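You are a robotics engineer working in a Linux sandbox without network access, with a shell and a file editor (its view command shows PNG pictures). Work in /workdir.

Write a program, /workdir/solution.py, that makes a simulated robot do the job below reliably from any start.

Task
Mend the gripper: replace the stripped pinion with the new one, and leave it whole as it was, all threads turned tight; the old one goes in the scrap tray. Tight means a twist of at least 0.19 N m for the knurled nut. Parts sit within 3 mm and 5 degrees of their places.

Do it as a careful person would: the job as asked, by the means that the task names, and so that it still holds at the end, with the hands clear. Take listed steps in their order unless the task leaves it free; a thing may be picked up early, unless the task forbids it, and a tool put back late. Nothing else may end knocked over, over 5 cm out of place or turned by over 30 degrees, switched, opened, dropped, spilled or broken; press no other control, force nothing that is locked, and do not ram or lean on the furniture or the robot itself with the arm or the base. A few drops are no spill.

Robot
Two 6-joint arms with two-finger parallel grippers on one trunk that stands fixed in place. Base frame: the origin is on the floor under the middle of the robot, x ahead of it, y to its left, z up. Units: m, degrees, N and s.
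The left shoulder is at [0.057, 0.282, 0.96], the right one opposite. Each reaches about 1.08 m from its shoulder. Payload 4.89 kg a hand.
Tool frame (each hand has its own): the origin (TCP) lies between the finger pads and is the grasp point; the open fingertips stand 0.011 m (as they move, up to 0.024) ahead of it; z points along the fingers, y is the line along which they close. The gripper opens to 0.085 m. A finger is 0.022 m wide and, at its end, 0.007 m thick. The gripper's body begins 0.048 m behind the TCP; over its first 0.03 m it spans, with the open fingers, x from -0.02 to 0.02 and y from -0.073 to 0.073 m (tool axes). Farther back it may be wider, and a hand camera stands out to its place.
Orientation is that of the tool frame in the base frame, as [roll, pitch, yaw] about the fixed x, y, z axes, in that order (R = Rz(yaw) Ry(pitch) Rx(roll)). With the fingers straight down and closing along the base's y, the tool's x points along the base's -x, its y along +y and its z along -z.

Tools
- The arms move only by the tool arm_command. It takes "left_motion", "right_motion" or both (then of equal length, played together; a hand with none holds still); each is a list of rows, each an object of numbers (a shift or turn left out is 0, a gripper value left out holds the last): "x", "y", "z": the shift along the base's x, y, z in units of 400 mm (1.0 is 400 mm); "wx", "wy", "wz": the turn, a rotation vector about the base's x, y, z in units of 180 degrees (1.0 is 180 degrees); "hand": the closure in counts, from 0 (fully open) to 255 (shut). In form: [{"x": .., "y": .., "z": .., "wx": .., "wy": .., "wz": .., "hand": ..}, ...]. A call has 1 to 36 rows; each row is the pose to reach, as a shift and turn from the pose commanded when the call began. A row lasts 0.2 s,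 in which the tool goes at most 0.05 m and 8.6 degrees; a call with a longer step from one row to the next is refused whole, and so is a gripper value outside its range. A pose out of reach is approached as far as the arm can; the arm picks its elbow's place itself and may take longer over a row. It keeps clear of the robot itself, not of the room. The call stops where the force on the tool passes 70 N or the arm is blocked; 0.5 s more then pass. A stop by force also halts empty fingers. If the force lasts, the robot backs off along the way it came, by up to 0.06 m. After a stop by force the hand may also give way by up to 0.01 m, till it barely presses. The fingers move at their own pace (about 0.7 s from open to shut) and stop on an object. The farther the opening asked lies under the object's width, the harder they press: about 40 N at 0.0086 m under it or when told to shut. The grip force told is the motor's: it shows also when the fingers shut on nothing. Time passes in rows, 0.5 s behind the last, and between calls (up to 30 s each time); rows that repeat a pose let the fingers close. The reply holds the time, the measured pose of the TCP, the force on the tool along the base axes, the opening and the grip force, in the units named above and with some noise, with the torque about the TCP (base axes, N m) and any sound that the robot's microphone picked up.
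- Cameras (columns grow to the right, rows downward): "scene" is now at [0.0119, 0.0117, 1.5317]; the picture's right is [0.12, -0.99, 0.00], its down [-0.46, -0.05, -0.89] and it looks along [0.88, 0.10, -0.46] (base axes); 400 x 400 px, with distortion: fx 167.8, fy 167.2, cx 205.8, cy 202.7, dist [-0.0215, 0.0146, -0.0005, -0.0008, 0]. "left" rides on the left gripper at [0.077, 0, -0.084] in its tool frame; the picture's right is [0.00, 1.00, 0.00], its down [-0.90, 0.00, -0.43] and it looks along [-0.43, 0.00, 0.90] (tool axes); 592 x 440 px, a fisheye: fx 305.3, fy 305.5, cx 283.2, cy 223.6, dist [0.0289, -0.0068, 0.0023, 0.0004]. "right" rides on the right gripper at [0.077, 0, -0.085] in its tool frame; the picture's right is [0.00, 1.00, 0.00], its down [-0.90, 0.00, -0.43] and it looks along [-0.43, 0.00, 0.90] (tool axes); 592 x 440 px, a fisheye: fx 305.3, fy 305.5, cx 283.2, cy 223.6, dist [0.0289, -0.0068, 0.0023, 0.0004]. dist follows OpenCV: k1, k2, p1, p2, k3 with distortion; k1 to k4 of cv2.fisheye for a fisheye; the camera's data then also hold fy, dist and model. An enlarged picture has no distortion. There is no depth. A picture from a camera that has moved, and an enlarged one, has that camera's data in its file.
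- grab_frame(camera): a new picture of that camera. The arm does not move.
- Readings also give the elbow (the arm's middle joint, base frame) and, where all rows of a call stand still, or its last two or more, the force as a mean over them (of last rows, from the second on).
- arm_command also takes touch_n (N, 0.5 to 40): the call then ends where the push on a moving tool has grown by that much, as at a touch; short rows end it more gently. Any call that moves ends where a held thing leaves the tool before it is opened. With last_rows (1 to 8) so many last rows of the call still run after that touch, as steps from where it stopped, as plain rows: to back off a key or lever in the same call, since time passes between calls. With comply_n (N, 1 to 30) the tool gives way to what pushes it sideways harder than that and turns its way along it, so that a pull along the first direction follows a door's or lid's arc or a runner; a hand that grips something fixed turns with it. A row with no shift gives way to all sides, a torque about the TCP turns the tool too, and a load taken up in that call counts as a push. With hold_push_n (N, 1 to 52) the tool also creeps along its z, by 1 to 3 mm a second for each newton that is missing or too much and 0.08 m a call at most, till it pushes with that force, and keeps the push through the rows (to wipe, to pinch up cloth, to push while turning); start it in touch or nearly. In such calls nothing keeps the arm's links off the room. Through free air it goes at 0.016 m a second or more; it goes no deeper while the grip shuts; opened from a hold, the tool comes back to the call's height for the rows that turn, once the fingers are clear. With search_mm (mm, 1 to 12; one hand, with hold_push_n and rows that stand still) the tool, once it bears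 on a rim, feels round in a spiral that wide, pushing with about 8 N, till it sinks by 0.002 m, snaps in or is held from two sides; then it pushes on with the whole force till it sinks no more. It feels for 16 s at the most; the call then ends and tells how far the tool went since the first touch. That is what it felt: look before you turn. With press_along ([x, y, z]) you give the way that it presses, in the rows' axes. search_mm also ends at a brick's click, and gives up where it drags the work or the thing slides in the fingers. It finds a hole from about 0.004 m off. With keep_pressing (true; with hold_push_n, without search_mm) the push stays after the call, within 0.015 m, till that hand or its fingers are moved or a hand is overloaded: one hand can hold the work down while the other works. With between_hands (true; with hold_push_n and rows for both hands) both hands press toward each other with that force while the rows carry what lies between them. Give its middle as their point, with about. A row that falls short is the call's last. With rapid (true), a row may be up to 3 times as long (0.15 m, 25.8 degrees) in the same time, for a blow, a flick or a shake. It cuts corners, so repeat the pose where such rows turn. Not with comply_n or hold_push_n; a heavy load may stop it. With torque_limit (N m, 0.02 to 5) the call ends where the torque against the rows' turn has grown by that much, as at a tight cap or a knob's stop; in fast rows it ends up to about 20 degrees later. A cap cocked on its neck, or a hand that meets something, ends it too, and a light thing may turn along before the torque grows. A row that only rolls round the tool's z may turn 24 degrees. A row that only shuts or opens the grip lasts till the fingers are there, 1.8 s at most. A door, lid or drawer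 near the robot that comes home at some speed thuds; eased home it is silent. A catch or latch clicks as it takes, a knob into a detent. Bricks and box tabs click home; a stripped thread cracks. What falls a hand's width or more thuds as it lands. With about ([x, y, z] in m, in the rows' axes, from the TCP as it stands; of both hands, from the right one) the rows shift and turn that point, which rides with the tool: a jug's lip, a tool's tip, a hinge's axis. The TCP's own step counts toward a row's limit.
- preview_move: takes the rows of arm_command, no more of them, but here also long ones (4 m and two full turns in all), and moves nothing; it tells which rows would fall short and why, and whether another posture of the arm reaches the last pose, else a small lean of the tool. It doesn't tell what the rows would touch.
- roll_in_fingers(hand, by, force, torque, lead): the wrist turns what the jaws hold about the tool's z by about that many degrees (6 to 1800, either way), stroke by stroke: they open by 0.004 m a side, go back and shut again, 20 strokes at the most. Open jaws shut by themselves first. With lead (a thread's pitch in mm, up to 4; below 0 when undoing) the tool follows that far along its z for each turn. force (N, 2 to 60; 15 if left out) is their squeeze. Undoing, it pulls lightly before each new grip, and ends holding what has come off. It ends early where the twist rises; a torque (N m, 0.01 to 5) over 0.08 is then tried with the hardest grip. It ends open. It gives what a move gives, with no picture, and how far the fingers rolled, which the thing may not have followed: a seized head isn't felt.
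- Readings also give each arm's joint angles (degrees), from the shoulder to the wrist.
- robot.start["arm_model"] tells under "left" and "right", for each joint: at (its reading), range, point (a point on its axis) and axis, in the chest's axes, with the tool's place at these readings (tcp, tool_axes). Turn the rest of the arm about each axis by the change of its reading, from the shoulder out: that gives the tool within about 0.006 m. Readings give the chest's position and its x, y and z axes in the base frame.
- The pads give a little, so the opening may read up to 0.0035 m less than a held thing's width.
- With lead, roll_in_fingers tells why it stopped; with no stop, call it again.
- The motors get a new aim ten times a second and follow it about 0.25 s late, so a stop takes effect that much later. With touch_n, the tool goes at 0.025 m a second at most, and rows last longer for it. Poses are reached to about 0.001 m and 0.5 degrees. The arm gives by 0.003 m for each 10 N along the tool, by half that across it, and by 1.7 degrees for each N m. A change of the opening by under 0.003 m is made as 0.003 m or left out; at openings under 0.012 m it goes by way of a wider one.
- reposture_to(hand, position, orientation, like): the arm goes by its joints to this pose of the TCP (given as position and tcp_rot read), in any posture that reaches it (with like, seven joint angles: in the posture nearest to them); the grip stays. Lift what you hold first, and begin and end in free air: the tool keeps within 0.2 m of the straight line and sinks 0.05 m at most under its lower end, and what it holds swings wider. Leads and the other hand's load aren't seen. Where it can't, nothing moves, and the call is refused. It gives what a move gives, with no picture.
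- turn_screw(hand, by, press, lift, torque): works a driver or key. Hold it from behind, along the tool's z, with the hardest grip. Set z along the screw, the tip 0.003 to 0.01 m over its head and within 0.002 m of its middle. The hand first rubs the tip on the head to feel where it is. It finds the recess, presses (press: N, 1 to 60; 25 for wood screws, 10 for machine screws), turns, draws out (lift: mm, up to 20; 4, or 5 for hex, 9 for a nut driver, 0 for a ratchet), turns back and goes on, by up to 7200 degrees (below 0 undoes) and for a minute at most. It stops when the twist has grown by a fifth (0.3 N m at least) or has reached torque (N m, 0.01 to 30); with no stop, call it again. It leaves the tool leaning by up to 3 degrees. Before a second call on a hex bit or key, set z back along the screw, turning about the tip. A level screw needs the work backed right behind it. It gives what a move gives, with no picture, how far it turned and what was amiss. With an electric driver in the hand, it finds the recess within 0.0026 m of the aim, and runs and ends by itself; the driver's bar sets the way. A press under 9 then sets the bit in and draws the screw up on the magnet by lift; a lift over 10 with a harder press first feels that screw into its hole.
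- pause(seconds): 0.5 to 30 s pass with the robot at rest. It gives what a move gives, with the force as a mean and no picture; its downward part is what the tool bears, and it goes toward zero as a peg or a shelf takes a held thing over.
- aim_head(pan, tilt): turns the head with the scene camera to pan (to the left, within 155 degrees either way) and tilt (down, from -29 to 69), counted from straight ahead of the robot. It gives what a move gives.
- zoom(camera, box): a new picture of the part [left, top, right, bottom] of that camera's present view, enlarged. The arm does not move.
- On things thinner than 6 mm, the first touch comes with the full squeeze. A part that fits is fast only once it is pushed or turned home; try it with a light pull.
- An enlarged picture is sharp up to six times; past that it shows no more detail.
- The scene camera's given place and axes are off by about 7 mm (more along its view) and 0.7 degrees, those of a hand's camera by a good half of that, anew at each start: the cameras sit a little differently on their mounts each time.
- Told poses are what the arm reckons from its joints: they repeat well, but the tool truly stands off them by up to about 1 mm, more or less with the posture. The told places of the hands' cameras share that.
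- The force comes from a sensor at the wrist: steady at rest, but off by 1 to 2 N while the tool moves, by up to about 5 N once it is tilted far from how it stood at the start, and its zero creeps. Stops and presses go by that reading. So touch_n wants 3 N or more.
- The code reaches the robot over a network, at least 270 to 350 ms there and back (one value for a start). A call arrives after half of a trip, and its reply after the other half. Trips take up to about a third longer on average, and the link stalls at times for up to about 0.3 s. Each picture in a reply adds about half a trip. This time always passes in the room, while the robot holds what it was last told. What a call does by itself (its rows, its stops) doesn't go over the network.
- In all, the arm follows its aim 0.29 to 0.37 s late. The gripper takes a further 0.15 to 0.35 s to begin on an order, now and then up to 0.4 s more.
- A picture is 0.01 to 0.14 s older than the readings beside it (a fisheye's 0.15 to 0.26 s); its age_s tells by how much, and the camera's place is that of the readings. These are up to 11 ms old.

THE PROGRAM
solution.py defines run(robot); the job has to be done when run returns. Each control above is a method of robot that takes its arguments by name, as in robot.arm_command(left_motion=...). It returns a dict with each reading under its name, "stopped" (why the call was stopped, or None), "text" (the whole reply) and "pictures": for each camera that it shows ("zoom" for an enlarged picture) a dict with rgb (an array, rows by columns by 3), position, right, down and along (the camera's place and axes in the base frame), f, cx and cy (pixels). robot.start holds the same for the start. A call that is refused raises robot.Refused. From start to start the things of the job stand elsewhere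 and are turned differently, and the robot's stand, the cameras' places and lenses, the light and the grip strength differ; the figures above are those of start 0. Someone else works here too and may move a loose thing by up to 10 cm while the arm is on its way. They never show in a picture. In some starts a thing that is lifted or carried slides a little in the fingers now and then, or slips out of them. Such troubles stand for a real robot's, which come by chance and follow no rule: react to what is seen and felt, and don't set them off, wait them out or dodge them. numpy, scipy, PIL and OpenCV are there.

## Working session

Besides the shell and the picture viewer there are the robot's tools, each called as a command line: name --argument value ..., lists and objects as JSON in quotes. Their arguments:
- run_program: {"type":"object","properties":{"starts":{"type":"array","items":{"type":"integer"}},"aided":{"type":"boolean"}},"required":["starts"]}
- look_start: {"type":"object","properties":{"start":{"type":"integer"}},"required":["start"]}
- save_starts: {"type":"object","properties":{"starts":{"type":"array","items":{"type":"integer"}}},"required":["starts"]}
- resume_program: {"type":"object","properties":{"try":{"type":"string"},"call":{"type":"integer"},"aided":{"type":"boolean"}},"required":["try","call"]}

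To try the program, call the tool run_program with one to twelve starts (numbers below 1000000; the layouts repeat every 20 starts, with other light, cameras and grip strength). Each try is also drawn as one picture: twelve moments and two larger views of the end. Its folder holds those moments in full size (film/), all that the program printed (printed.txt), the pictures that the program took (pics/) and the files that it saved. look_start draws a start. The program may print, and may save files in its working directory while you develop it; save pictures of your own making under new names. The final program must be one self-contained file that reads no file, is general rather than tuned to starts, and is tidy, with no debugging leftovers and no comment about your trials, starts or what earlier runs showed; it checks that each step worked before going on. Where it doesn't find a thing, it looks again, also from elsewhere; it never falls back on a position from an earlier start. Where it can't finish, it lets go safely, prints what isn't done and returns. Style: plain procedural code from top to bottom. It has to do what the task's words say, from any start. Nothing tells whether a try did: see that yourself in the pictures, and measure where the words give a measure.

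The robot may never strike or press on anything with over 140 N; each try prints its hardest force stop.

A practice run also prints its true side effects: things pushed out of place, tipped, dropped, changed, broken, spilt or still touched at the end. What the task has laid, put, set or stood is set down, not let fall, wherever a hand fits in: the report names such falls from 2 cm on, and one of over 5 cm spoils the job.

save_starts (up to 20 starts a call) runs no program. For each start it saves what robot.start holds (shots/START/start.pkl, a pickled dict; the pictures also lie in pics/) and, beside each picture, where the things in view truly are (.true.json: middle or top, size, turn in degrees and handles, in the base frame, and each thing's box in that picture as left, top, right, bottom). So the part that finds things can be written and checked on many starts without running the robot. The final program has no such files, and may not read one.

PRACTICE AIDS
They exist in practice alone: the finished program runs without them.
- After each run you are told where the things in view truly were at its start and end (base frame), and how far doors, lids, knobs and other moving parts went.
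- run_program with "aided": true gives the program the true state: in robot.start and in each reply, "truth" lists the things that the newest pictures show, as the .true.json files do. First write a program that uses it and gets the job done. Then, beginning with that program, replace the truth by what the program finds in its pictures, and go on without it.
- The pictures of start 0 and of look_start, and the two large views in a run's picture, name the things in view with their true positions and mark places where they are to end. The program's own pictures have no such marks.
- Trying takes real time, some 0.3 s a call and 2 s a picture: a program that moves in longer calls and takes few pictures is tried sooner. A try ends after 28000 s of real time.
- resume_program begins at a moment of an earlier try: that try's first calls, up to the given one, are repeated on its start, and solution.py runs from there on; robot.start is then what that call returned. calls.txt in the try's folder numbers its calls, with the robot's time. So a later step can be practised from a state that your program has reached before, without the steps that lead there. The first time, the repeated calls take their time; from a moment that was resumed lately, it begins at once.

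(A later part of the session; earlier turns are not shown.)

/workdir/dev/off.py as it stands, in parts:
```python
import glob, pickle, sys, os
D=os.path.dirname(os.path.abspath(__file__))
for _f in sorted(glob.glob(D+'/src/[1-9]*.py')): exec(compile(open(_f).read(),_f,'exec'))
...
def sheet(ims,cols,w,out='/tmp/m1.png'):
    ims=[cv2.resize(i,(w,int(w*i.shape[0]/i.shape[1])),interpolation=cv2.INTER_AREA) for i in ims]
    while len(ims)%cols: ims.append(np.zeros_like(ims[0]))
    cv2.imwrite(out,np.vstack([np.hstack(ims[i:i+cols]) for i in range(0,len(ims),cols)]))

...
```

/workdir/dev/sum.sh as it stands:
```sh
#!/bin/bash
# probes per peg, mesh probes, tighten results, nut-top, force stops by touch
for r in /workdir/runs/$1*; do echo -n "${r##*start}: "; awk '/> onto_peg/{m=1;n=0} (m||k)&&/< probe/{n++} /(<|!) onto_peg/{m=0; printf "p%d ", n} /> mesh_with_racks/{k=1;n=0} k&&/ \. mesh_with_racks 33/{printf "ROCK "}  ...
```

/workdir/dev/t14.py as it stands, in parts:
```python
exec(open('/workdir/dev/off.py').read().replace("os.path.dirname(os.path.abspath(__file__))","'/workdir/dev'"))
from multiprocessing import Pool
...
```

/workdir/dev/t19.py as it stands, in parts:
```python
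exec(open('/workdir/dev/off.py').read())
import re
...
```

run_program --starts '[201,212,213,214,215,216,217,218,219,220,221,222]' --aided true

```text
start 201: the program ran to its end; ended at 874 s after 380 calls; force stops 0; side effects: none; picture: runs/035_start201/film.png
truly, at the start (base frame, m): rack jaw middle [0.784, 0.06, 0.817], turned -90.0 degrees; rack jaw middle [0.77, 0.04, 0.817], turned 90.0 degrees; new pinion middle [0.766, -0.104, 0.754], turned -86.0 degrees; shaft bracket middle [0.777, 0.05, 0.823], turned -90.0 degrees; knurled nut middle [0.736, 0.05, 0.83], turned -90.0 degrees; knurled nut middle [0.818, 0.05, 0.83], turned -90.0 degrees; stripped pinion middle [0.777, 0.049, 0.795], turned 0.0 degrees; grip scrap top [0.777, 0.24, 0.744], turned -90.0 degrees; motor driver middle [0.722, 0.425, 0.758], turned -90.0 degrees; range sensor middle [0.792, 0.38, 0.763], turned -90.0 degrees; control board middle [0.737, 0.495, 0.758], turned -90.0 degrees; beacon middle [0.807, 0.47, 0.762], turned -90.0 degrees; scrap tray middle [0.777, 0.24, 0.749], turned -90.0 degrees; planet gear middle [0.727, -0.267, 0.755], turned -90.0 degrees; module board middle [0.807, 0.47, 0.744], turned -90.0 degrees; battery pack middle [0.742, 0.57, 0.758], turned -90.0 degrees
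truly, at the end (base frame, m): rack jaw middle [0.784, 0.061, 0.817], turned -90.0 degrees; rack jaw middle [0.77, 0.04, 0.817], turned 90.0 degrees; new pinion middle [0.777, 0.051, 0.795], turned -180.0 degrees; brass collar middle [0.777, 0.051, 0.811], turned -90.0 degrees; shaft bracket middle [0.776, 0.051, 0.823], turned 90.0 degrees; knurled nut middle [0.736, 0.05, 0.83], turned 102.0 degrees; knurled nut middle [0.818, 0.05, 0.83], turned 71.0 degrees; stripped pinion middle [0.771, 0.229, 0.754], turned 76.0 degrees; grip scrap top [0.777, 0.24, 0.744], turned -90.0 degrees; hand knob middle [0.72, -0.465, 0.758], turned 0.0 degrees; motor driver middle [0.722, 0.425, 0.758], turned -90.0 degrees
The gripper is mended and the stripped pinion is in the scrap tray.

start 212: the program ran to its end; ended at 800 s after 356 calls; force stops 0; side effects: none; picture: runs/035_start212/film.png
truly, at the start (base frame, m): rack jaw middle [0.784, 0.01, 0.817], turned -90.0 degrees; rack jaw middle [0.77, -0.01, 0.817], turned 90.0 degrees; new pinion middle [0.736, -0.203, 0.754], turned -85.0 degrees; shaft bracket middle [0.777, 0.0, 0.823], turned -90.0 degrees; knurled nut middle [0.736, 0.0, 0.83], turned -90.0 degrees; knurled nut middle [0.818, 0.0, 0.83], turned -90.0 degrees; stripped pinion middle [0.777, -0.001, 0.795], turned 0.0 degrees; grip scrap top [0.777, 0.19, 0.744], turned -90.0 degrees; motor driver middle [0.722, 0.375, 0.758], turned -90.0 degrees; range sensor middle [0.792, 0.33, 0.763], turned -90.0 degrees; spares tray middle [0.736, -0.203, 0.749], turned -85.0 degrees; control board middle [0.737, 0.445, 0.758], turned -90.0 degrees; planet gear middle [0.727, -0.317, 0.755], turned -90.0 degrees; beacon middle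 [0.807, 0.42, 0.762], turned -90.0 degrees; scrap tray middle [0.777, 0.19, 0.749], turned -90.0 degrees; module board middle [0.807, 0.42, 0.744], turned -90.0 degrees
truly, at the end (base frame, m): rack jaw middle [0.784, 0.01, 0.817], turned -89.0 degrees; rack jaw middle [0.77, -0.011, 0.817], turned 91.0 degrees; new pinion middle [0.777, 0.0, 0.795], turned 1.0 degrees; brass collar middle [0.777, -0.001, 0.811], turned -90.0 degrees; shaft bracket middle [0.777, 0.0, 0.823], turned -89.0 degrees; knurled nut middle [0.736, 0.0, 0.83], turned 85.0 degrees; knurled nut middle [0.818, 0.0, 0.83], turned 77.0 degrees; stripped pinion middle [0.765, 0.193, 0.754], turned -49.0 degrees; grip scrap top [0.777, 0.19, 0.744], turned -90.0 degrees; hand knob middle [0.72, -0.515, 0.758], turned 0.0 degrees
The gripper is mended and the stripped pinion is in the scrap tray.

start 213: the program ran to its end; ended at 941 s after 405 calls; force stops 0; side effects: none; picture: runs/035_start213/film.png
truly, at the start (base frame, m): rack jaw middle [0.884, -0.09, 0.817], turned -90.0 degrees; rack jaw middle [0.87, -0.11, 0.817], turned 90.0 degrees; new pinion middle [0.866, -0.259, 0.754], turned -99.0 degrees; shaft bracket middle [0.877, -0.1, 0.823], turned -90.0 degrees; knurled nut middle [0.836, -0.1, 0.83], turned -90.0 degrees; knurled nut middle [0.918, -0.1, 0.83], turned -90.0 degrees; stripped pinion middle [0.877, -0.101, 0.795], turned 0.0 degrees; grip scrap top [0.877, 0.09, 0.744], turned -90.0 degrees; motor driver middle [0.822, 0.275, 0.758], turned -90.0 degrees; control board middle [0.837, 0.345, 0.758], turned -90.0 degrees; range sensor middle [0.892, 0.23, 0.763], turned -90.0 degrees; battery pack middle [0.842, 0.42, 0.758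], turned -90.0 degrees; beacon middle [0.907, 0.32, 0.762], turned -90.0 degrees; module board middle [0.907, 0.32, 0.744], turned -90.0 degrees; scrap tray middle [0.877, 0.09, 0.749], turned -90.0 degrees; gear motor middle [0.932, 0.406, 0.76], turned -133.0 degrees
truly, at the end (base frame, m): rack jaw middle [0.884, -0.09, 0.817], turned -90.0 degrees; rack jaw middle [0.87, -0.11, 0.817], turned 90.0 degrees; new pinion middle [0.877, -0.1, 0.795], turned -1.0 degrees; shaft bracket middle [0.877, -0.1, 0.823], turned -90.0 degrees; knurled nut middle [0.836, -0.1, 0.83], turned 34.0 degrees; knurled nut middle [0.918, -0.1, 0.83], turned 51.0 degrees; stripped pinion middle [0.863, 0.08, 0.754], turned -58.0 degrees; grip scrap top [0.877, 0.09, 0.744], turned -90.0 degrees
The gripper is mended and the stripped pinion is in the scrap tray.

start 214: the program ran to its end; ended at 819 s after 366 calls; force stops 0; side effects: none; picture: runs/035_start214/film.png
truly, at the start (base frame, m): rack jaw middle [0.884, 0.06, 0.817], turned -90.0 degrees; rack jaw middle [0.87, 0.04, 0.817], turned 90.0 degrees; new pinion middle [0.875, -0.126, 0.754], turned -97.0 degrees; shaft bracket middle [0.877, 0.05, 0.823], turned -90.0 degrees; knurled nut middle [0.836, 0.05, 0.83], turned -90.0 degrees; knurled nut middle [0.918, 0.05, 0.83], turned -90.0 degrees; stripped pinion middle [0.877, 0.049, 0.795], turned 0.0 degrees; grip scrap top [0.877, 0.24, 0.744], turned -90.0 degrees; planet gear middle [0.827, -0.267, 0.755], turned -90.0 degrees; motor driver middle [0.822, 0.425, 0.758], turned -90.0 degrees; control board middle [0.837, 0.495, 0.758], turned -90.0 degrees; range sensor middle [0.892, 0.38, 0.763], turned -90.0 degrees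; spares tray middle [0.875, -0.126, 0.749], turned -97.0 degrees; battery pack middle [0.842, 0.57, 0.758], turned -90.0 degrees; beacon middle [0.907, 0.47, 0.762], turned -90.0 degrees; planet gear middle [0.907, -0.267, 0.755], turned -90.0 degrees
truly, at the end (base frame, m): rack jaw middle [0.884, 0.061, 0.817], turned -90.0 degrees; rack jaw middle [0.87, 0.04, 0.817], turned 90.0 degrees; new pinion middle [0.877, 0.05, 0.795], turned -156.0 degrees; brass collar middle [0.876, 0.05, 0.811], turned -90.0 degrees; shaft bracket middle [0.877, 0.05, 0.823], turned 90.0 degrees; knurled nut middle [0.836, 0.05, 0.83], turned 76.0 degrees; knurled nut middle [0.918, 0.05, 0.83], turned 100.0 degrees; stripped pinion middle [0.869, 0.233, 0.754], turned 77.0 degrees; grip scrap top [0.877, 0.24, 0.744], turned -90.0 degrees
The gripper is mended and the stripped pinion is in the scrap tray.

start 215: the program ran to its end; ended at 805 s after 363 calls; force stops 0; side effects: none; picture: runs/035_start215/film.png
truly, at the start (base frame, m): rack jaw middle [0.884, -0.09, 0.817], turned -90.0 degrees; rack jaw middle [0.87, -0.11, 0.817], turned 90.0 degrees; new pinion middle [0.868, -0.3, 0.754], turned -93.0 degrees; shaft bracket middle [0.877, -0.1, 0.823], turned -90.0 degrees; knurled nut middle [0.836, -0.1, 0.83], turned -90.0 degrees; knurled nut middle [0.918, -0.1, 0.83], turned -90.0 degrees; stripped pinion middle [0.877, -0.101, 0.795], turned 0.0 degrees; grip scrap top [0.877, 0.09, 0.744], turned -90.0 degrees; motor driver middle [0.822, 0.275, 0.758], turned -90.0 degrees; planet gear middle [0.827, -0.417, 0.755], turned -90.0 degrees; spares tray middle [0.868, -0.3, 0.749], turned -93.0 degrees; control board middle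 [0.837, 0.345, 0.758], turned -90.0 degrees; range sensor middle [0.892, 0.23, 0.763], turned -90.0 degrees; battery pack middle [0.842, 0.42, 0.758], turned -90.0 degrees; beacon middle [0.907, 0.32, 0.762], turned -90.0 degrees; planet gear middle [0.907, -0.417, 0.755], turned -90.0 degrees
truly, at the end (base frame, m): rack jaw middle [0.884, -0.09, 0.817], turned -90.0 degrees; rack jaw middle [0.87, -0.111, 0.817], turned 90.0 degrees; new pinion middle [0.877, -0.1, 0.795], turned 0.0 degrees; brass collar middle [0.877, -0.1, 0.811], turned -90.0 degrees; shaft bracket middle [0.877, -0.1, 0.823], turned -90.0 degrees; knurled nut middle [0.836, -0.1, 0.83], turned 112.0 degrees; knurled nut middle [0.918, -0.1, 0.83], turned 51.0 degrees; stripped pinion middle [0.863, 0.082, 0.754], turned -58.0 degrees; grip scrap top [0.877, 0.09, 0.744], turned -90.0 degrees
The gripper is mended and the stripped pinion is in the scrap tray.

start 216: the program ran to its end; ended at 801 s after 348 calls; force stops 0; side effects: none; picture: runs/035_start216/film.png
truly, at the start (base frame, m): rack jaw middle [0.734, 0.01, 0.817], turned -90.0 degrees; rack jaw middle [0.72, -0.01, 0.817], turned 90.0 degrees; new pinion middle [0.661, -0.158, 0.754], turned -74.0 degrees; shaft bracket middle [0.727, 0.0, 0.823], turned -90.0 degrees; knurled nut middle [0.686, 0.0, 0.83], turned -90.0 degrees; knurled nut middle [0.768, 0.0, 0.83], turned -90.0 degrees; stripped pinion middle [0.727, -0.001, 0.795], turned 0.0 degrees; grip scrap top [0.727, 0.19, 0.744], turned -90.0 degrees; motor driver middle [0.672, 0.375, 0.758], turned -90.0 degrees; range sensor middle [0.742, 0.33, 0.763], turned -90.0 degrees; spares tray middle [0.661, -0.158, 0.749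], turned -74.0 degrees; control board middle [0.687, 0.445, 0.758], turned -90.0 degrees; beacon middle [0.757, 0.42, 0.762], turned -90.0 degrees; planet gear middle [0.677, -0.317, 0.755], turned -90.0 degrees; scrap tray middle [0.727, 0.19, 0.749], turned -90.0 degrees; module board middle [0.757, 0.42, 0.744], turned -90.0 degrees
truly, at the end (base frame, m): rack jaw middle [0.734, 0.01, 0.817], turned -90.0 degrees; rack jaw middle [0.72, -0.011, 0.817], turned 90.0 degrees; new pinion middle [0.727, 0.0, 0.795], turned 26.0 degrees; shaft bracket middle [0.727, 0.0, 0.823], turned -89.0 degrees; knurled nut middle [0.686, 0.0, 0.83], turned 81.0 degrees; knurled nut middle [0.768, 0.0, 0.83], turned 75.0 degrees; stripped pinion middle [0.716, 0.181, 0.754], turned -48.0 degrees; grip scrap top [0.727, 0.19, 0.744], turned -90.0 degrees; hand knob middle [0.67, -0.515, 0.758], turned 0.0 degrees; control board middle [0.687, 0.445, 0.758], turned -90.0 degrees; battery pack middle [0.692, 0.52, 0.758], turned -90.0 degrees; motor driver middle [0.672, 0.375, 0.758], turned -90.0 degrees; planet gear middle [0.677, -0.317, 0.755], turned -90.0 degrees
The gripper is mended and the stripped pinion is in the scrap tray.

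start 217: the program ran to its end; ended at 815 s after 366 calls; force stops 0; side effects: none; picture: runs/035_start217/film.png
truly, at the start (base frame, m): rack jaw middle [0.884, 0.06, 0.817], turned -90.0 degrees; rack jaw middle [0.87, 0.04, 0.817], turned 90.0 degrees; new pinion middle [0.859, -0.143, 0.754], turned -70.0 degrees; shaft bracket middle [0.877, 0.05, 0.823], turned -90.0 degrees; knurled nut middle [0.836, 0.05, 0.83], turned -90.0 degrees; knurled nut middle [0.918, 0.05, 0.83], turned -90.0 degrees; stripped pinion middle [0.877, 0.049, 0.795], turned 0.0 degrees; grip scrap top [0.877, 0.24, 0.744], turned -90.0 degrees; motor driver middle [0.822, 0.425, 0.758], turned -90.0 degrees; control board middle [0.837, 0.495, 0.758], turned -90.0 degrees; range sensor middle [0.892, 0.38, 0.763], turned -90.0 degrees; beacon middle [0.907, 0.47, 0.762], turned -90.0 degrees; battery pack middle [0.842, 0.57, 0.758], turned -90.0 degrees; scrap tray middle [0.877, 0.24, 0.749], turned -90.0 degrees; module board middle [0.907, 0.47, 0.744], turned -90.0 degrees; planet gear middle [0.827, -0.267, 0.755], turned -90.0 degrees
truly, at the end (base frame, m): rack jaw middle [0.884, 0.061, 0.817], turned -89.0 degrees; rack jaw middle [0.87, 0.039, 0.817], turned 90.0 degrees; new pinion middle [0.877, 0.05, 0.795], turned -127.0 degrees; brass collar middle [0.877, 0.05, 0.811], turned -90.0 degrees; shaft bracket middle [0.877, 0.049, 0.823], turned -90.0 degrees; knurled nut middle [0.836, 0.05, 0.83], turned 80.0 degrees; knurled nut middle [0.918, 0.05, 0.83], turned -133.0 degrees; stripped pinion middle [0.869, 0.23, 0.754], turned 77.0 degrees; grip scrap top [0.877, 0.24, 0.744], turned -90.0 degrees
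The gripper is mended and the stripped pinion is in the scrap tray.

start 218: the program ran to its end; ended at 884 s after 379 calls; force stops 0; side effects: none; picture: runs/035_start218/film.png
truly, at the start (base frame, m): rack jaw middle [0.784, 0.06, 0.817], turned -90.0 degrees; rack jaw middle [0.77, 0.04, 0.817], turned 90.0 degrees; new pinion middle [0.773, -0.129, 0.754], turned -88.0 degrees; shaft bracket middle [0.777, 0.05, 0.823], turned -90.0 degrees; knurled nut middle [0.736, 0.05, 0.83], turned -90.0 degrees; knurled nut middle [0.818, 0.05, 0.83], turned -90.0 degrees; stripped pinion middle [0.777, 0.049, 0.795], turned 0.0 degrees; grip scrap top [0.777, 0.24, 0.744], turned -90.0 degrees; motor driver middle [0.722, 0.425, 0.758], turned -90.0 degrees; range sensor middle [0.792, 0.38, 0.763], turned -90.0 degrees; control board middle [0.737, 0.495, 0.758], turned -90.0 degrees; beacon middle [0.807, 0.47, 0.762], turned -90.0 degrees; module board middle [0.807, 0.47, 0.744], turned -90.0 degrees; battery pack middle [0.742, 0.57, 0.758], turned -90.0 degrees; rover wheel middle [0.882, 0.377, 0.756], turned -90.0 degrees; rover wheel middle [0.882, 0.465, 0.756], turned -90.0 degrees
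truly, at the end (base frame, m): rack jaw middle [0.783, 0.061, 0.817], turned -90.0 degrees; rack jaw middle [0.769, 0.04, 0.817], turned 91.0 degrees; new pinion middle [0.777, 0.05, 0.795], turned -179.0 degrees; brass collar middle [0.776, 0.05, 0.811], turned -90.0 degrees; shaft bracket middle [0.776, 0.05, 0.823], turned 90.0 degrees; knurled nut middle [0.736, 0.05, 0.83], turned 86.0 degrees; knurled nut middle [0.818, 0.05, 0.83], turned 78.0 degrees; stripped pinion middle [0.767, 0.232, 0.754], turned 75.0 degrees; grip scrap top [0.777, 0.24, 0.744], turned -90.0 degrees; hand knob middle [0.72, -0.465, 0.758], turned 0.0 degrees; motor driver middle [0.722, 0.425, 0.758], turned -90.0 degrees
Trying again: the fingers missed the far nut.
The gripper is mended and the stripped pinion is in the scrap tray.

start 219: the program ran to its end; ended at 817 s after 353 calls; force stops 0; side effects: none; picture: runs/035_start219/film.png
truly, at the start (base frame, m): rack jaw middle [0.734, 0.06, 0.817], turned -90.0 degrees; rack jaw middle [0.72, 0.04, 0.817], turned 90.0 degrees; new pinion middle [0.71, -0.131, 0.754], turned -78.0 degrees; shaft bracket middle [0.727, 0.05, 0.823], turned -90.0 degrees; knurled nut middle [0.686, 0.05, 0.83], turned -90.0 degrees; knurled nut middle [0.768, 0.05, 0.83], turned -90.0 degrees; stripped pinion middle [0.727, 0.049, 0.795], turned 0.0 degrees; grip scrap top [0.727, 0.24, 0.744], turned -90.0 degrees; motor driver middle [0.672, 0.425, 0.758], turned -90.0 degrees; range sensor middle [0.742, 0.38, 0.763], turned -90.0 degrees; control board middle [0.687, 0.495, 0.758], turned -90.0 degrees; beacon middle [0.757, 0.47, 0.762], turned -90.0 degrees; module board middle [0.757, 0.47, 0.744],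 turned -90.0 degrees; battery pack middle [0.692, 0.57, 0.758], turned -90.0 degrees; rover wheel middle [0.832, 0.377, 0.756], turned -90.0 degrees; scrap tray middle [0.727, 0.24, 0.749], turned -90.0 degrees
truly, at the end (base frame, m): rack jaw middle [0.734, 0.06, 0.817], turned -90.0 degrees; rack jaw middle [0.72, 0.04, 0.817], turned 90.0 degrees; new pinion middle [0.727, 0.05, 0.795], turned -155.0 degrees; brass collar middle [0.727, 0.05, 0.811], turned -90.0 degrees; shaft bracket middle [0.648, 0.237, 0.746], turned -180.0 degrees; knurled nut middle [0.629, 0.002, 0.747], turned 174.0 degrees; knurled nut middle [0.629, 0.061, 0.747], turned 136.0 degrees; stripped pinion middle [0.721, 0.231, 0.754], turned 75.0 degrees; grip scrap top [0.728, 0.24, 0.744], turned -90.0 degrees; hand knob middle [0.67, -0.465, 0.758], turned 0.0 degrees; motor driver middle [0.672, 0.425, 0.758], turned -90.0 degrees; control board middle [0.687, 0.495, 0.758], turned -90.0 degrees; battery pack middle [0.692, 0.57, 0.758], turned -90.0 degrees
Trying again: something keeps the fingers from the bracket.
Trying again: something keeps the fingers from the bracket.
Trying again: something keeps the fingers from the bracket.
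Trying again: something keeps the fingers from the bracket.
Trying again: something keeps the fingers from the bracket.
Trying again: something keeps the fingers from the bracket.
Trying again: something keeps the fingers from the bracket.
The job isn't done: the bracket couldn't be brought to its place.
Still to do: fit the bracket.
Still to do: screw on the far nut.
Still to do: screw on the near nut.

start 220: the program ran to its end; ended at 850 s after 370 calls; force stops 0; side effects: none; picture: runs/035_start220/film.png
truly, at the start (base frame, m): rack jaw middle [0.884, 0.06, 0.817], turned -90.0 degrees; rack jaw middle [0.87, 0.04, 0.817], turned 90.0 degrees; new pinion middle [0.811, -0.096, 0.754], turned -94.0 degrees; shaft bracket middle [0.877, 0.05, 0.823], turned -90.0 degrees; knurled nut middle [0.836, 0.05, 0.83], turned -90.0 degrees; knurled nut middle [0.918, 0.05, 0.83], turned -90.0 degrees; stripped pinion middle [0.877, 0.049, 0.795], turned 0.0 degrees; grip scrap top [0.877, 0.24, 0.744], turned -90.0 degrees; motor driver middle [0.822, 0.425, 0.758], turned -90.0 degrees; range sensor middle [0.892, 0.38, 0.763], turned -90.0 degrees; scrap tray middle [0.877, 0.24, 0.749], turned -90.0 degrees; spares tray middle [0.811, -0.096, 0.749], turned -94.0 degrees; control board middle [0.837, 0.495, 0.758], turned -90.0 degrees; planet gear middle [0.827, -0.267, 0.755], turned -90.0 degrees
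truly, at the end (base frame, m): rack jaw middle [0.884, 0.06, 0.817], turned -90.0 degrees; rack jaw middle [0.87, 0.04, 0.817], turned 91.0 degrees; new pinion middle [0.877, 0.05, 0.795], turned 154.0 degrees; brass collar middle [0.877, 0.05, 0.811], turned -89.0 degrees; shaft bracket middle [0.877, 0.05, 0.823], turned -90.0 degrees; knurled nut middle [0.836, 0.05, 0.83], turned 97.0 degrees; knurled nut middle [0.918, 0.05, 0.83], turned 98.0 degrees; stripped pinion middle [0.867, 0.246, 0.754], turned 78.0 degrees; grip scrap top [0.877, 0.24, 0.744], turned -90.0 degrees
The gripper is mended and the stripped pinion is in the scrap tray.

start 221: the program ran to its end; ended at 932 s after 436 calls; force stops 0; side effects: none; picture: runs/035_start221/film.png
truly, at the start (base frame, m): rack jaw middle [0.784, 0.06, 0.817], turned -90.0 degrees; rack jaw middle [0.77, 0.04, 0.817], turned 90.0 degrees; new pinion middle [0.766, -0.104, 0.754], turned -86.0 degrees; shaft bracket middle [0.777, 0.05, 0.823], turned -90.0 degrees; knurled nut middle [0.736, 0.05, 0.83], turned -90.0 degrees; stripped pinion middle [0.777, 0.049, 0.795], turned 0.0 degrees; grip scrap top [0.777, 0.24, 0.744], turned -90.0 degrees; motor driver middle [0.722, 0.425, 0.758], turned -90.0 degrees; planet gear middle [0.727, -0.267, 0.755], turned -90.0 degrees; spares tray middle [0.766, -0.104, 0.749], turned -86.0 degrees; range sensor middle [0.792, 0.38, 0.763], turned -90.0 degrees; scrap tray middle [0.777, 0.24, 0.749], turned -90.0 degrees; control board middle [0.737, 0.495, 0.758], turned -90.0 degrees; planet gear middle [0.807, -0.267, 0.755], turned -90.0 degrees; beacon middle [0.807, 0.47, 0.762], turned -90.0 degrees; module board middle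 [0.807, 0.47, 0.744], turned -90.0 degrees
truly, at the end (base frame, m): rack jaw middle [0.785, 0.06, 0.817], turned -90.0 degrees; rack jaw middle [0.769, 0.04, 0.817], turned 90.0 degrees; new pinion middle [0.777, 0.05, 0.795], turned -180.0 degrees; shaft bracket middle [0.777, 0.05, 0.823], turned -90.0 degrees; knurled nut middle [0.736, 0.05, 0.83], turned 76.0 degrees; knurled nut middle [0.818, 0.05, 0.83], turned 84.0 degrees; stripped pinion middle [0.768, 0.235, 0.754], turned 59.0 degrees; grip scrap top [0.777, 0.24, 0.744], turned -90.0 degrees; hand knob middle [0.72, -0.465, 0.758], turned 0.0 degrees; motor driver middle [0.722, 0.425, 0.758], turned -90.0 degrees
The gripper is mended and the stripped pinion is in the scrap tray.

start 222: the program ran to its end; ended at 835 s after 352 calls; force stops 0; side effects: none; picture: runs/035_start222/film.png
truly, at the start (base frame, m): rack jaw middle [0.734, 0.06, 0.817], turned -90.0 degrees; rack jaw middle [0.72, 0.04, 0.817], turned 90.0 degrees; new pinion middle [0.726, -0.148, 0.754], turned -91.0 degrees; shaft bracket middle [0.727, 0.05, 0.823], turned -90.0 degrees; knurled nut middle [0.686, 0.05, 0.83], turned -90.0 degrees; knurled nut middle [0.768, 0.05, 0.83], turned -90.0 degrees; stripped pinion middle [0.727, 0.049, 0.795], turned 0.0 degrees; grip scrap top [0.727, 0.24, 0.744], turned -90.0 degrees; planet gear middle [0.677, -0.267, 0.755], turned -90.0 degrees; spares tray middle [0.726, -0.148, 0.749], turned -91.0 degrees; planet gear middle [0.757, -0.267, 0.755], turned -90.0 degrees; scrap tray middle [0.727, 0.24, 0.749], turned -90.0 degrees; motor driver middle [0.672, 0.425, 0.758], turned -90.0 degrees; range sensor middle [0.742, 0.38, 0.763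], turned -90.0 degrees; gripper body middle [0.727, 0.05, 0.785], turned -90.0 degrees; planet gear middle [0.837, -0.267, 0.755], turned -90.0 degrees
truly, at the end (base frame, m): rack jaw middle [0.734, 0.061, 0.817], turned -90.0 degrees; rack jaw middle [0.72, 0.04, 0.817], turned 90.0 degrees; new pinion middle [0.727, 0.05, 0.795], turned 179.0 degrees; brass collar middle [0.727, 0.05, 0.811], turned -90.0 degrees; shaft bracket middle [0.727, 0.05, 0.823], turned -90.0 degrees; knurled nut middle [0.686, 0.05, 0.83], turned 96.0 degrees; knurled nut middle [0.768, 0.05, 0.83], turned 84.0 degrees; stripped pinion middle [0.717, 0.232, 0.754], turned 74.0 degrees; grip scrap top [0.727, 0.24, 0.744], turned -90.0 degrees; hand knob middle [0.67, -0.465, 0.758], turned 0.0 degrees; motor driver middle [0.672, 0.425, 0.758], turned -90.0 degrees; control board middle [0.687, 0.495, 0.758], turned -90.0 degrees; battery pack middle [0.692, 0.57, 0.758], turned -90.0 degrees
The gripper is mended and the stripped pinion is in the scrap tray.
```

```bash
cd /workdir; dev/sum.sh 035; R=runs/035_start219; n=$(grep -n "> bring(bracket,fit_part" $R/log.txt | cut -d: -f1); tail -n +$n $R/log.txt | grep -v "   T [^s]" | grep -v "T stripped" | sed -E 's/ +/ /g; s/, /,/g' | cut -c1-210 | head -48; grep -n "> set_down" $R/log.txt | cut -c1-120; ls $R/*.png | tail -12
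```

```text
201: h-0.8 p1 m1 p1 p1 p1 t0.3 h-0.1 p1 t0.3 h0.0 search 2 exam 3
212: h-0.1 p1 m1 p1 p1 p1 t0.32 h-0.3 p1 t0.3 h-0.0 search 1 exam 1
213: h0.7 p1 m6 p1 p1 p1 t0.3 h-0.3 p3 t0.32 h-0.4 search 2 exam 3
214: h-0.1 p3 m1 p1 p1 p1 t0.37 h-0.2 p1 t0.38 h-0.1 search 1 exam 1
215: h0.6 p1 m1 p1 p1 p1 t0.3 h-0.1 p1 t0.33 h-0.1 search 1 exam 1
216: h-0.7 p1 m1 p1 p1 p1 t0.29 h0.2 p1 t0.3 h0.2 search 1 exam 1
217: h-0.1 p1 m1 p1 p1 p1 t0.32 h-0.1 p1 t0.3 h-0.4 search 1 exam 1
218: h-1.0 p1 m1 p1 p1 p1 t0.31 h-0.3 p1 t0.36 h0.1 search 2 exam 2
219: h0.1 p1 m1 p1 search 2 exam 2
220: h0.0 p1 m1 p1 p1 p1 t0.33 h0.1 p1 t0.3 h0.0 search 1 exam 1
221: h0.2 p1 m24 p1 p1 p1 t0.3 h0.1 p1 t0.3 h0.3 search 1 exam 1
222: h0.4 p1 m1 p1 p1 p1 t0.29 h0.3 p1 t0.3 h-0.0 search 1 exam 1
 490.8 > bring(bracket,fit_part)
 490.8 > find(bracket)
 490.8 > inspect(bracket,[603.59,150.75,740.1],R(-90.6,0.0))
 490.8 < usable(bracket,(([603.59,150.75,742.6],R(89.4,0.0)),([603.59,150.75,742.6],R(-90.6,0.0)),([603.97,186.75,742.6],R(89.4,0.0)),([603.21,114.75,742.6],R(-90.6,0.0)),..6),31.8) = (([603.59,150.75,742.6],R(
 494.8 . move 8 [726.3,50.2,874.8] e [-0.7,0.5,-0.3] R(89.5,0.3) j6 108 F [-0.1,-0.1,-0.4] Tz -0.01 w 26.0 g 0.0 
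 496.7 . travel 5 [603.5,151.0,875.4] e [-0.1,0.3,0.3] R(89.4,0.2) j6 103 F [0.1,-0.4,0.4] Tz 0.0 w 42.0 g 0.2 
 501.6 . inspect 11 [603.2,150.8,782.6] e [-0.4,0.1,0.0] R(89.4,0.3) j6 103 F [0.3,-0.7,0.9] Tz 0.01 w 42.0 g 0.0 
 501.6 LOOK v036_inspect
 501.6 T shaft bracket [648,237,746] yaw -180.0 tilt 0
 501.6 < floor_under(v036_inspect,[603.59,150.75,740.1]) = 0
 501.6 < locate(v036_inspect,arr(250,3,3),(([603.59,150.75,740.1],R(179.4,0.0)),([603.59,150.75,740.1],R(-178.6,0.0)),([603.59,150.75,740.1],R(-176.6,0.0)),([603.59,150.75,740.1],R(-174.6,0.0)),..90),16) = ([60
 501.6 < inspect = False
 501.6 > search(bracket)
 504.2 . rise 4 [603.1,151.0,875.2] e [-0.5,0.3,0.1] R(89.4,0.3) j6 103 F [0.1,-0.9,0.0] Tz -0.01 w 42.0 g 0.1 
 507.8 . travel 13 [656.1,-69.9,969.8] e [0.1,-0.0,-0.3] R(0.0,0.4) j6 30 F [-0.2,-0.8,0.1] Tz 0.0 w 42.0 g 0.1 
 507.8 LOOK v037_search
 507.8 T shaft bracket [648,237,746] yaw -180.0 tilt 0
 510.1 . travel 4 [656.7,49.6,970.1] e [-0.2,-0.5,0.0] R(0.0,0.3) j6 21 F [-0.4,-1.5,0.1] Tz 0.0 w 42.0 g 0.0 
 510.1 LOOK v038_search
 510.1 T shaft bracket [648,237,746] yaw -180.0 tilt 0
 512.6 . travel 5 [657.7,170.4,970.3] e [-0.1,0.4,0.2] R(0.0,0.4) j6 11 F [0.0,-0.9,0.4] Tz -0.01 w 42.0 g 0.1 
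 512.6 LOOK v039_search
 512.6 T shaft bracket [648,237,746] yaw -180.0 tilt 0
 512.6 < patches((v037_search,v038_search,v039_search),bracket,[603.59,150.75,740.1]) = ([650.19,234.47,746.6],[631.64,156.6,836.6],[726.29,-322.08,746.6])
 512.6 > examine(bracket,[650.19,234.47,746.6])
 517.3 . travel 13 [649.9,234.4,885.1] e [-0.3,-0.1,0.0] R(-90.6,0.3) j6 -86 F [0.3,-0.4,0.8] Tz 0.01 w 59.2 g 0.1 
 517.3 LOOK v040_examine
 517.3 T shaft bracket [648,237,746] yaw -180.0 tilt 0
 521.4 . travel 13 [650.0,234.4,885.3] e [-0.2,-0.1,0.2] R(-0.5,0.3) j6 4 F [-0.2,-0.7,0.3] Tz 0.0 w 59.2 g 0.1 
 521.4 LOOK v041_examine
 521.4 T shaft bracket [648,237,746] yaw -180.0 tilt 0
 525.7 . travel 13 [650.0,234.8,885.3] e [-0.2,0.3,0.2] R(89.6,0.4) j6 95 F [-0.2,-0.9,-0.1] Tz 0.0 w 59.2 g 0.1 
 525.7 LOOK v042_examine
 525.7 T shaft bracket [648,237,746] yaw -180.0 tilt 0
 525.7 < floor_under(v041_examine,[650.19,234.47,746.6]) = 0
 525.7 < judge((v040_examine,v041_examine,v042_examine),bracket,[650.19,234.47,746.6]) = (0.663,[647.89,236.57,746.6],R(-90.0,1.5))
 525.7 < examine = (0.663,[647.89,236.57,746.6],R(-90.0,1.5))
 525.7 < search = ([647.89,236.57,746.6],R(-90.0,1.5))
 525.7 > inspect(bracket,[647.89,236.57,740.1],R(-90.0,1.5))
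 525.7 < usable(bracket,(([647.89,236.57,742.6],R(-90.0,0.0)),([647.89,236.57,742.6],R(90.0,0.0)),([647.89,200.57,742.6],R(-90.0,0.0)),([647.89,272.57,742.6],R(90.0,0.0)),..6),31.8) = (([647.89,236.57,742.6],R(
 539.7 . move 8 [649.9,234.1,885.5] e [-0.3,-0.4,0.4] R(-90.1,0.3) j6 -85 F [0.2,0.0,-0.1] Tz 0.0 w 59.2 g 0.1 
 541.6 . travel 2 [647.7,236.3,875.0] e [-0.2,-0.3,-0.1] R(-90.1,0.3) j6 -85 F [1.1,-0.6,0.2] Tz 0.0 w 42.0 g 0.0 
 546.5 . inspect 11 [647.7,236.2,782.5] e [-0.2,-0.4,-0.1] R(-90.1,0.3) j6 -85 F [0.2,-0.3,0.2] Tz 0.01 w 42.0 g 0.0 
 546.5 LOOK v043_inspect
 546.5 T shaft bracket [648,237,746] yaw -180.0 tilt 0
 546.5 < floor_under(v043_inspect,[647.89,236.57,740.1]) = 0
 546.5 < locate(v043_inspect,arr(250,3,3),(([647.89,236.57,740.1],R(-180.0,0.0)),([647.89,236.57,740.1],R(-178.0,0.0)),([647.89,236.57,740.1],R(-176.0,0.0)),([647.89,236.57,740.1],R(-174.0,0.0)),..90),16) = ([6
 546.5 < has_colour(v043_inspect,bracket,[647.93,236.32,740.1]) = True
153: 145.4   > set_down([628.94,2.05,740.1],R(-0.3,0.0))
223: 259.7   > set_down([628.96,60.96,740.1],R(-0.4,0.0))
263: 287.8   > set_down([603.59,150.75,740.1],R(-90.3,0.0))
304: 321.1   > set_down([651.46,142.96,740.1],R(-0.4,0.0))
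345: 356.0   > set_down([717.45,231.43,744.1],R(-16.0,0.0))
runs/035_start219/v038_search.png
runs/035_start219/v039_search.png
runs/035_start219/v040_examine.png
runs/035_start219/v041_examine.png
runs/035_start219/v042_examine.png
runs/035_start219/v043_inspect.png
runs/035_start219/v044_inspect.png
runs/035_start219/v045_inspect.png
runs/035_start219/v046_inspect.png
runs/035_start219/v047_inspect.png
runs/035_start219/v048_inspect.png
runs/035_start219/v049_inspect.png
```

```bash
cd /workdir; R=runs/035_start219; n=$(grep -n "LOOK v043" $R/log.txt | cut -d: -f1); tail -n +$n $R/log.txt | grep -v "   T " | sed -E 's/ +/ /g; s/, /,/g' | grep -v "< locate\|< floor" | cut -c1-170 | head -26; cd dev; python3 - <<'EOF'
exec(open('/workdir/dev/off.py').read().replace("os.path.dirname(os.path.abspath(__file__))","'/workdir/dev'"))
sheet([cv2.imread('../runs/035_start219/'+n+'.png') for n in ('v039_search','v041_examine','v043_inspect')],3,500)
EOF
```

```text
 546.5 LOOK v043_inspect
 546.5 < has_colour(v043_inspect,bracket,[647.93,236.32,740.1]) = True
 546.5 < inspect = True
 546.5 > pick_up(bracket)
 546.5 < usable(bracket,(([647.93,236.32,742.6],R(-89.7,0.0)),([647.93,236.32,742.6],R(90.3,0.0)),([648.09,200.32,742.6],R(-89.7,0.0)),([647.77,272.31,742.6],R(90.3,0.0))
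 546.5 > straddle(bracket,(([647.93,236.32,742.6],R(-89.7,0.0)),([648.09,200.32,742.6],R(-89.7,0.0)),([647.77,272.31,742.6],R(90.3,0.0))),31.8){'slack': '4'}
 548.9 . straddle 2 [647.6,236.4,764.9] e [-0.3,0.0,0.3] R(-89.6,0.2) j6 -85 F [0.1,0.0,1.2] Tz 0.01 w 42.0 g 0.1 
 550.7 . straddle 6 [648.2,236.4,756.2] e [0.3,0.0,13.6] R(-89.6,0.6) j6 -85 F [0.1,-0.8,2.0] Tz 0.01 w 42.0 g 0.2 stopped in row 5 (left hand): the force on the tool cha
 552.5 . rise 4 [648.1,236.4,874.3] e [-0.2,0.1,-0.8] R(-89.6,0.3) j6 -85 F [-0.1,-0.9,-0.1] Tz 0.0 w 42.0 g 0.0 
 553.9 . travel 2 [647.4,200.1,874.4] e [-0.7,-0.3,-0.7] R(-89.6,0.3) j6 -82 F [-0.1,-0.1,0.4] Tz -0.01 w 42.0 g 0.0 
 559.2 . straddle 12 [647.9,199.9,763.8] e [-0.2,-0.4,-0.8] R(-89.6,0.4) j6 -82 F [0.2,0.0,0.5] Tz 0.01 w 42.0 g 0.1 
 561.0 . straddle 6 [648.4,199.7,756.4] e [0.3,-0.6,13.8] R(-89.6,0.2) j6 -82 F [-1.2,-0.2,2.2] Tz -0.01 w 42.0 g 0.0 stopped in row 5 (left hand): the force on the tool 
 562.8 . rise 4 [646.9,200.1,874.2] e [-1.5,0.4,-0.9] R(-89.6,0.4) j6 -82 F [-0.3,-0.9,-0.7] Tz -0.02 w 42.0 g 0.1 
 565.4 . move 8 [647.9,199.8,875.0] e [-0.4,0.1,-0.1] R(90.2,0.4) j6 98 F [0.0,-0.2,0.4] Tz -0.01 w 42.0 g 0.2 
 566.9 . travel 3 [647.1,272.4,874.3] e [-0.7,0.1,-0.8] R(90.0,0.6) j6 91 F [0.0,-0.9,0.3] Tz 0.0 w 42.0 g 0.1 
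 572.3 . straddle 12 [647.1,272.4,764.0] e [-0.6,0.1,-0.6] R(90.0,0.4) j6 91 F [0.6,-0.3,-0.2] Tz 0.01 w 42.0 g 0.0 
 574.1 . straddle 6 [647.6,272.4,755.8] e [-0.2,0.1,13.2] R(90.0,0.6) j6 91 F [-0.9,-0.8,3.3] Tz 0.0 w 42.0 g 0.1 stopped in row 5 (left hand): the force on the tool chan
 574.1 ! straddle something keeps the fingers from the bracket
 574.1 ! pick_up something keeps the fingers from the bracket
 574.1 > recover()
 575.2 . recover 1 [647.6,272.4,755.9] e [0.0,0.0,0.1] R(90.0,0.6) j6 91 F [-0.71,-0.67,3.21] Tz -0.01 w 42.0 g 0.4 
 577.0 . rise 4 [647.2,272.7,874.4] e [-0.4,0.3,-0.7] R(90.0,0.5) j6 91 F [1.1,0.0,-0.6] Tz 0.0 w 42.0 g 0.0 
 577.0 > find(bracket)
 577.0 > inspect(bracket,[647.93,236.32,740.1],R(-89.7,0.0))
 577.0 < usable(bracket,(([647.93,236.32,742.6],R(-89.7,0.0)),([647.93,236.32,742.6],R(90.3,0.0)),([648.09,200.32,742.6],R(-89.7,0.0)),([647.77,272.31,742.6],R(90.3,0.0))
 579.6 . move 8 [647.5,272.4,874.9] e [-0.1,0.0,-0.2] R(-90.0,0.9) j6 -89 F [0.4,-0.5,0.1] Tz 0.0 w 42.0 g 0.0 
```

View /tmp/m1.png

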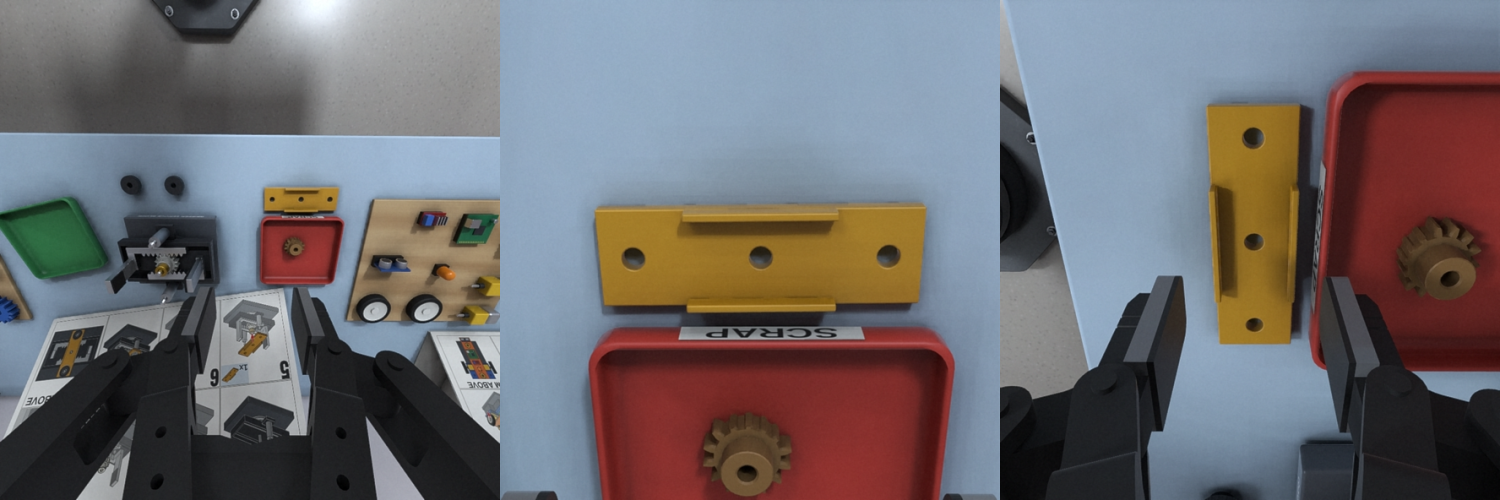

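```bash
cd /workdir; R=runs/035_start221; n=$(grep -n "> bring(new pinion,fit_part" $R/log.txt | cut -d: -f1); tail -n +$n $R/log.txt | awk '/> bring\(collar/{exit} {print}' | grep -E "T (rack|new)|< probe|< locate|check_grasp|> mesh|> onto" | sed -E 's/ +/ /g; s/, /,/g; s/< locate\((v[0-9a-z_]+).*\) = /< locate \1 /; s/^ ?[0-9.]+ //' | uniq | cut -c1-120 | tail -52 | paste - - | column -t -s$'\t'; echo; awk '/> bring\(old pinion/{p=1} /> scrap/{p=0} p' $R/log.txt | grep -E " \. |T (rack|str)" | sed -E 's/ +/ /g; s/, /,/g' | cut -c1-150
```

```text
 340.9 . rise 4 [695.7,108.2,875.1] e [-0.3,0.3,-0.1] R(0.1,0.1) j6 15 F [0.1,0.5,1.0] Tz 0.0 w 25.7 g 0.0 
 344.5 . travel 13 [775.7,49.1,874.9] e [-0.3,0.3,-0.3] R(-89.2,0.5) j6 -71 F [-0.6,0.2,0.9] Tz 0.01 w 25.7 g 0.0 
 344.5 T rack jaw [784,61,817] yaw -90.0 tilt 1
 344.5 T rack jaw [770,40,817] yaw 90.0 tilt 1
 344.5 T stripped pinion [777,49,795] yaw 0.0 tilt 0
 348.1 . straddle 6 [775.6,49.2,819.9] e [-0.8,0.3,0.0] R(-89.1,0.5) j6 -71 F [0.1,-0.1,1.5] Tz 0.0 w 28.7 g 0.0 
 350.3 . straddle 6 [776.3,49.0,797.8] e [-0.1,0.1,-0.1] R(-89.1,0.5) j6 -71 F [0.0,0.5,1.2] Tz 0.01 w 28.7 g 0.0 
 352.3 . squeeze 2 [776.3,48.9,798.1] e [-0.1,0.0,0.2] R(-89.1,0.5) j6 -71 F [0.19,0.49,1.23] Tz 0.01 w 18.0 g 30.8 
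 355.4 . lift 11 [776.1,49.3,838.8] e [-0.3,0.4,-0.4] R(-89.1,0.5) j6 -71 F [0.2,0.1,-0.1] Tz -0.01 w 18.0 g 31.3 
 356.8 . rise 2 [776.1,49.4,874.7] e [-0.3,0.5,-0.5] R(-89.1,0.5) j6 -71 F [0.3,-0.2,0.3] Tz 0.0 w 18.0 g 30.7 bash: column: command not found
```

```bash
cd /workdir; R=runs/035_start221; n=$(grep -n "> bring(new pinion,fit_part" $R/log.txt | cut -d: -f1); tail -n +$n $R/log.txt | awk '/> bring\(collar/{exit} {print}' | grep -E "T (rack|new)|< probe|< locate|check_grasp|> mesh|> onto" | sed -E 's/ +/ /g; s/, /,/g; s/< locate\((v[0-9a-z_]+).*\) = /< locate \1 /; s/^ ?[0-9.]+ //; s/< probe//' | uniq | cut -c1-120 | tail -46 | paste - - ; grep "END mount" $R/log.txt; ls $R/*check_grasp.png $R/*view_model.png | head -12 | xargs -n1 basename | tr '\n' ' '
```

```text
T rack jaw [784,61,817] yaw -90.0 tilt 1	T rack jaw [770,40,817] yaw 90.0 tilt 1
T new pinion [777,49,873] yaw -176.0 tilt 0	< locate v027_view_model ([776.16,48.88,740.2],R(0.5,0.0),0.855)
> check_grasp()	LOOK v028_check_grasp
T rack jaw [784,61,817] yaw -90.0 tilt 1	T rack jaw [770,40,817] yaw 90.0 tilt 1
T new pinion [777,49,873] yaw -176.0 tilt 0	< locate(v028_check_grasp,arr(240,3,3),(([776.57,48.5,861.9],R(-110.7,0.2)),([776.57,48.5,861.9],R(-107.7,0.2)),([776.57
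< check_grasp = True	> onto_peg(new pinion,R(-102.4,0.0))
([776.16,48.88,819.7],R(-102.4,0.0)) = -0.0999	> mesh_with_racks([776.16,48.88,819.7],R(-102.4,0.0))
([776.16,48.88,791.7],R(-102.4,0.0)) = 3	([776.16,48.88,791.7],R(-100.4,0.0)) = 3.3
([776.16,48.88,791.7],R(-104.4,0.0)) = 3	([776.16,48.88,791.7],R(-98.4,0.0)) = 2.9
([776.16,48.88,791.7],R(-106.4,0.0)) = 3.1	([776.15,49.38,791.7],R(-102.4,0.0)) = 3
([776.15,49.38,791.7],R(-100.4,0.0)) = 2.9	([776.15,49.38,791.7],R(-104.4,0.0)) = 3.2
([776.15,49.38,791.7],R(-98.4,0.0)) = 3.3	([776.15,49.38,791.7],R(-106.4,0.0)) = 2.8
([776.16,48.38,791.7],R(-102.4,0.0)) = 3	([776.16,48.38,791.7],R(-100.4,0.0)) = 3
([776.16,48.38,791.7],R(-104.4,0.0)) = 3.1	([776.16,48.38,791.7],R(-98.4,0.0)) = 3
([776.16,48.38,791.7],R(-106.4,0.0)) = 3.3	([776.16,48.88,791.7],R(-96.4,0.0)) = 3.3
([776.16,48.88,791.7],R(-108.4,0.0)) = 3	([776.16,48.88,791.7],R(-94.4,0.0)) = 2.9
([776.16,48.88,791.7],R(-110.4,0.0)) = 3.1	([776.16,48.88,791.7],R(-92.4,0.0)) = 3.2
([776.16,48.88,791.7],R(-112.4,0.0)) = 3	([776.16,48.88,791.7],R(-90.4,0.0)) = 3.1
([776.16,48.88,791.7],R(-114.4,0.0)) = 3	([776.16,48.88,791.7],R(-102.4,0.0)) = 0.2
T rack jaw [785,60,817] yaw -90.0 tilt 1	T rack jaw [769,40,817] yaw 90.0 tilt 1
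T new pinion [777,50,795] yaw -180.0 tilt 0	< locate v029_view_model ([776.19,48.69,740.2],R(0.5,0.0),0.695)
T rack jaw [785,60,817] yaw -90.0 tilt 1	T rack jaw [769,40,817] yaw 90.0 tilt 1
T new pinion [777,50,795] yaw -180.0 tilt 0	< locate v030_seen_on_peg ([776.27,48.59,784.9],R(0.7,0.0),0.82)
 932.0 END mount [2.15,1.25,3.49,0.09,0.16,-0.72] table 740.2000718896381 real 1335 cpu 23
v008_view_model.png v010_view_model.png v012_view_model.png v014_view_model.png v016_view_model.png v027_view_model.png v028_check_grasp.png v029_view_model.png v032_view_model.png v033_check_grasp.png v034_view_model.png v037_view_model.png 
```

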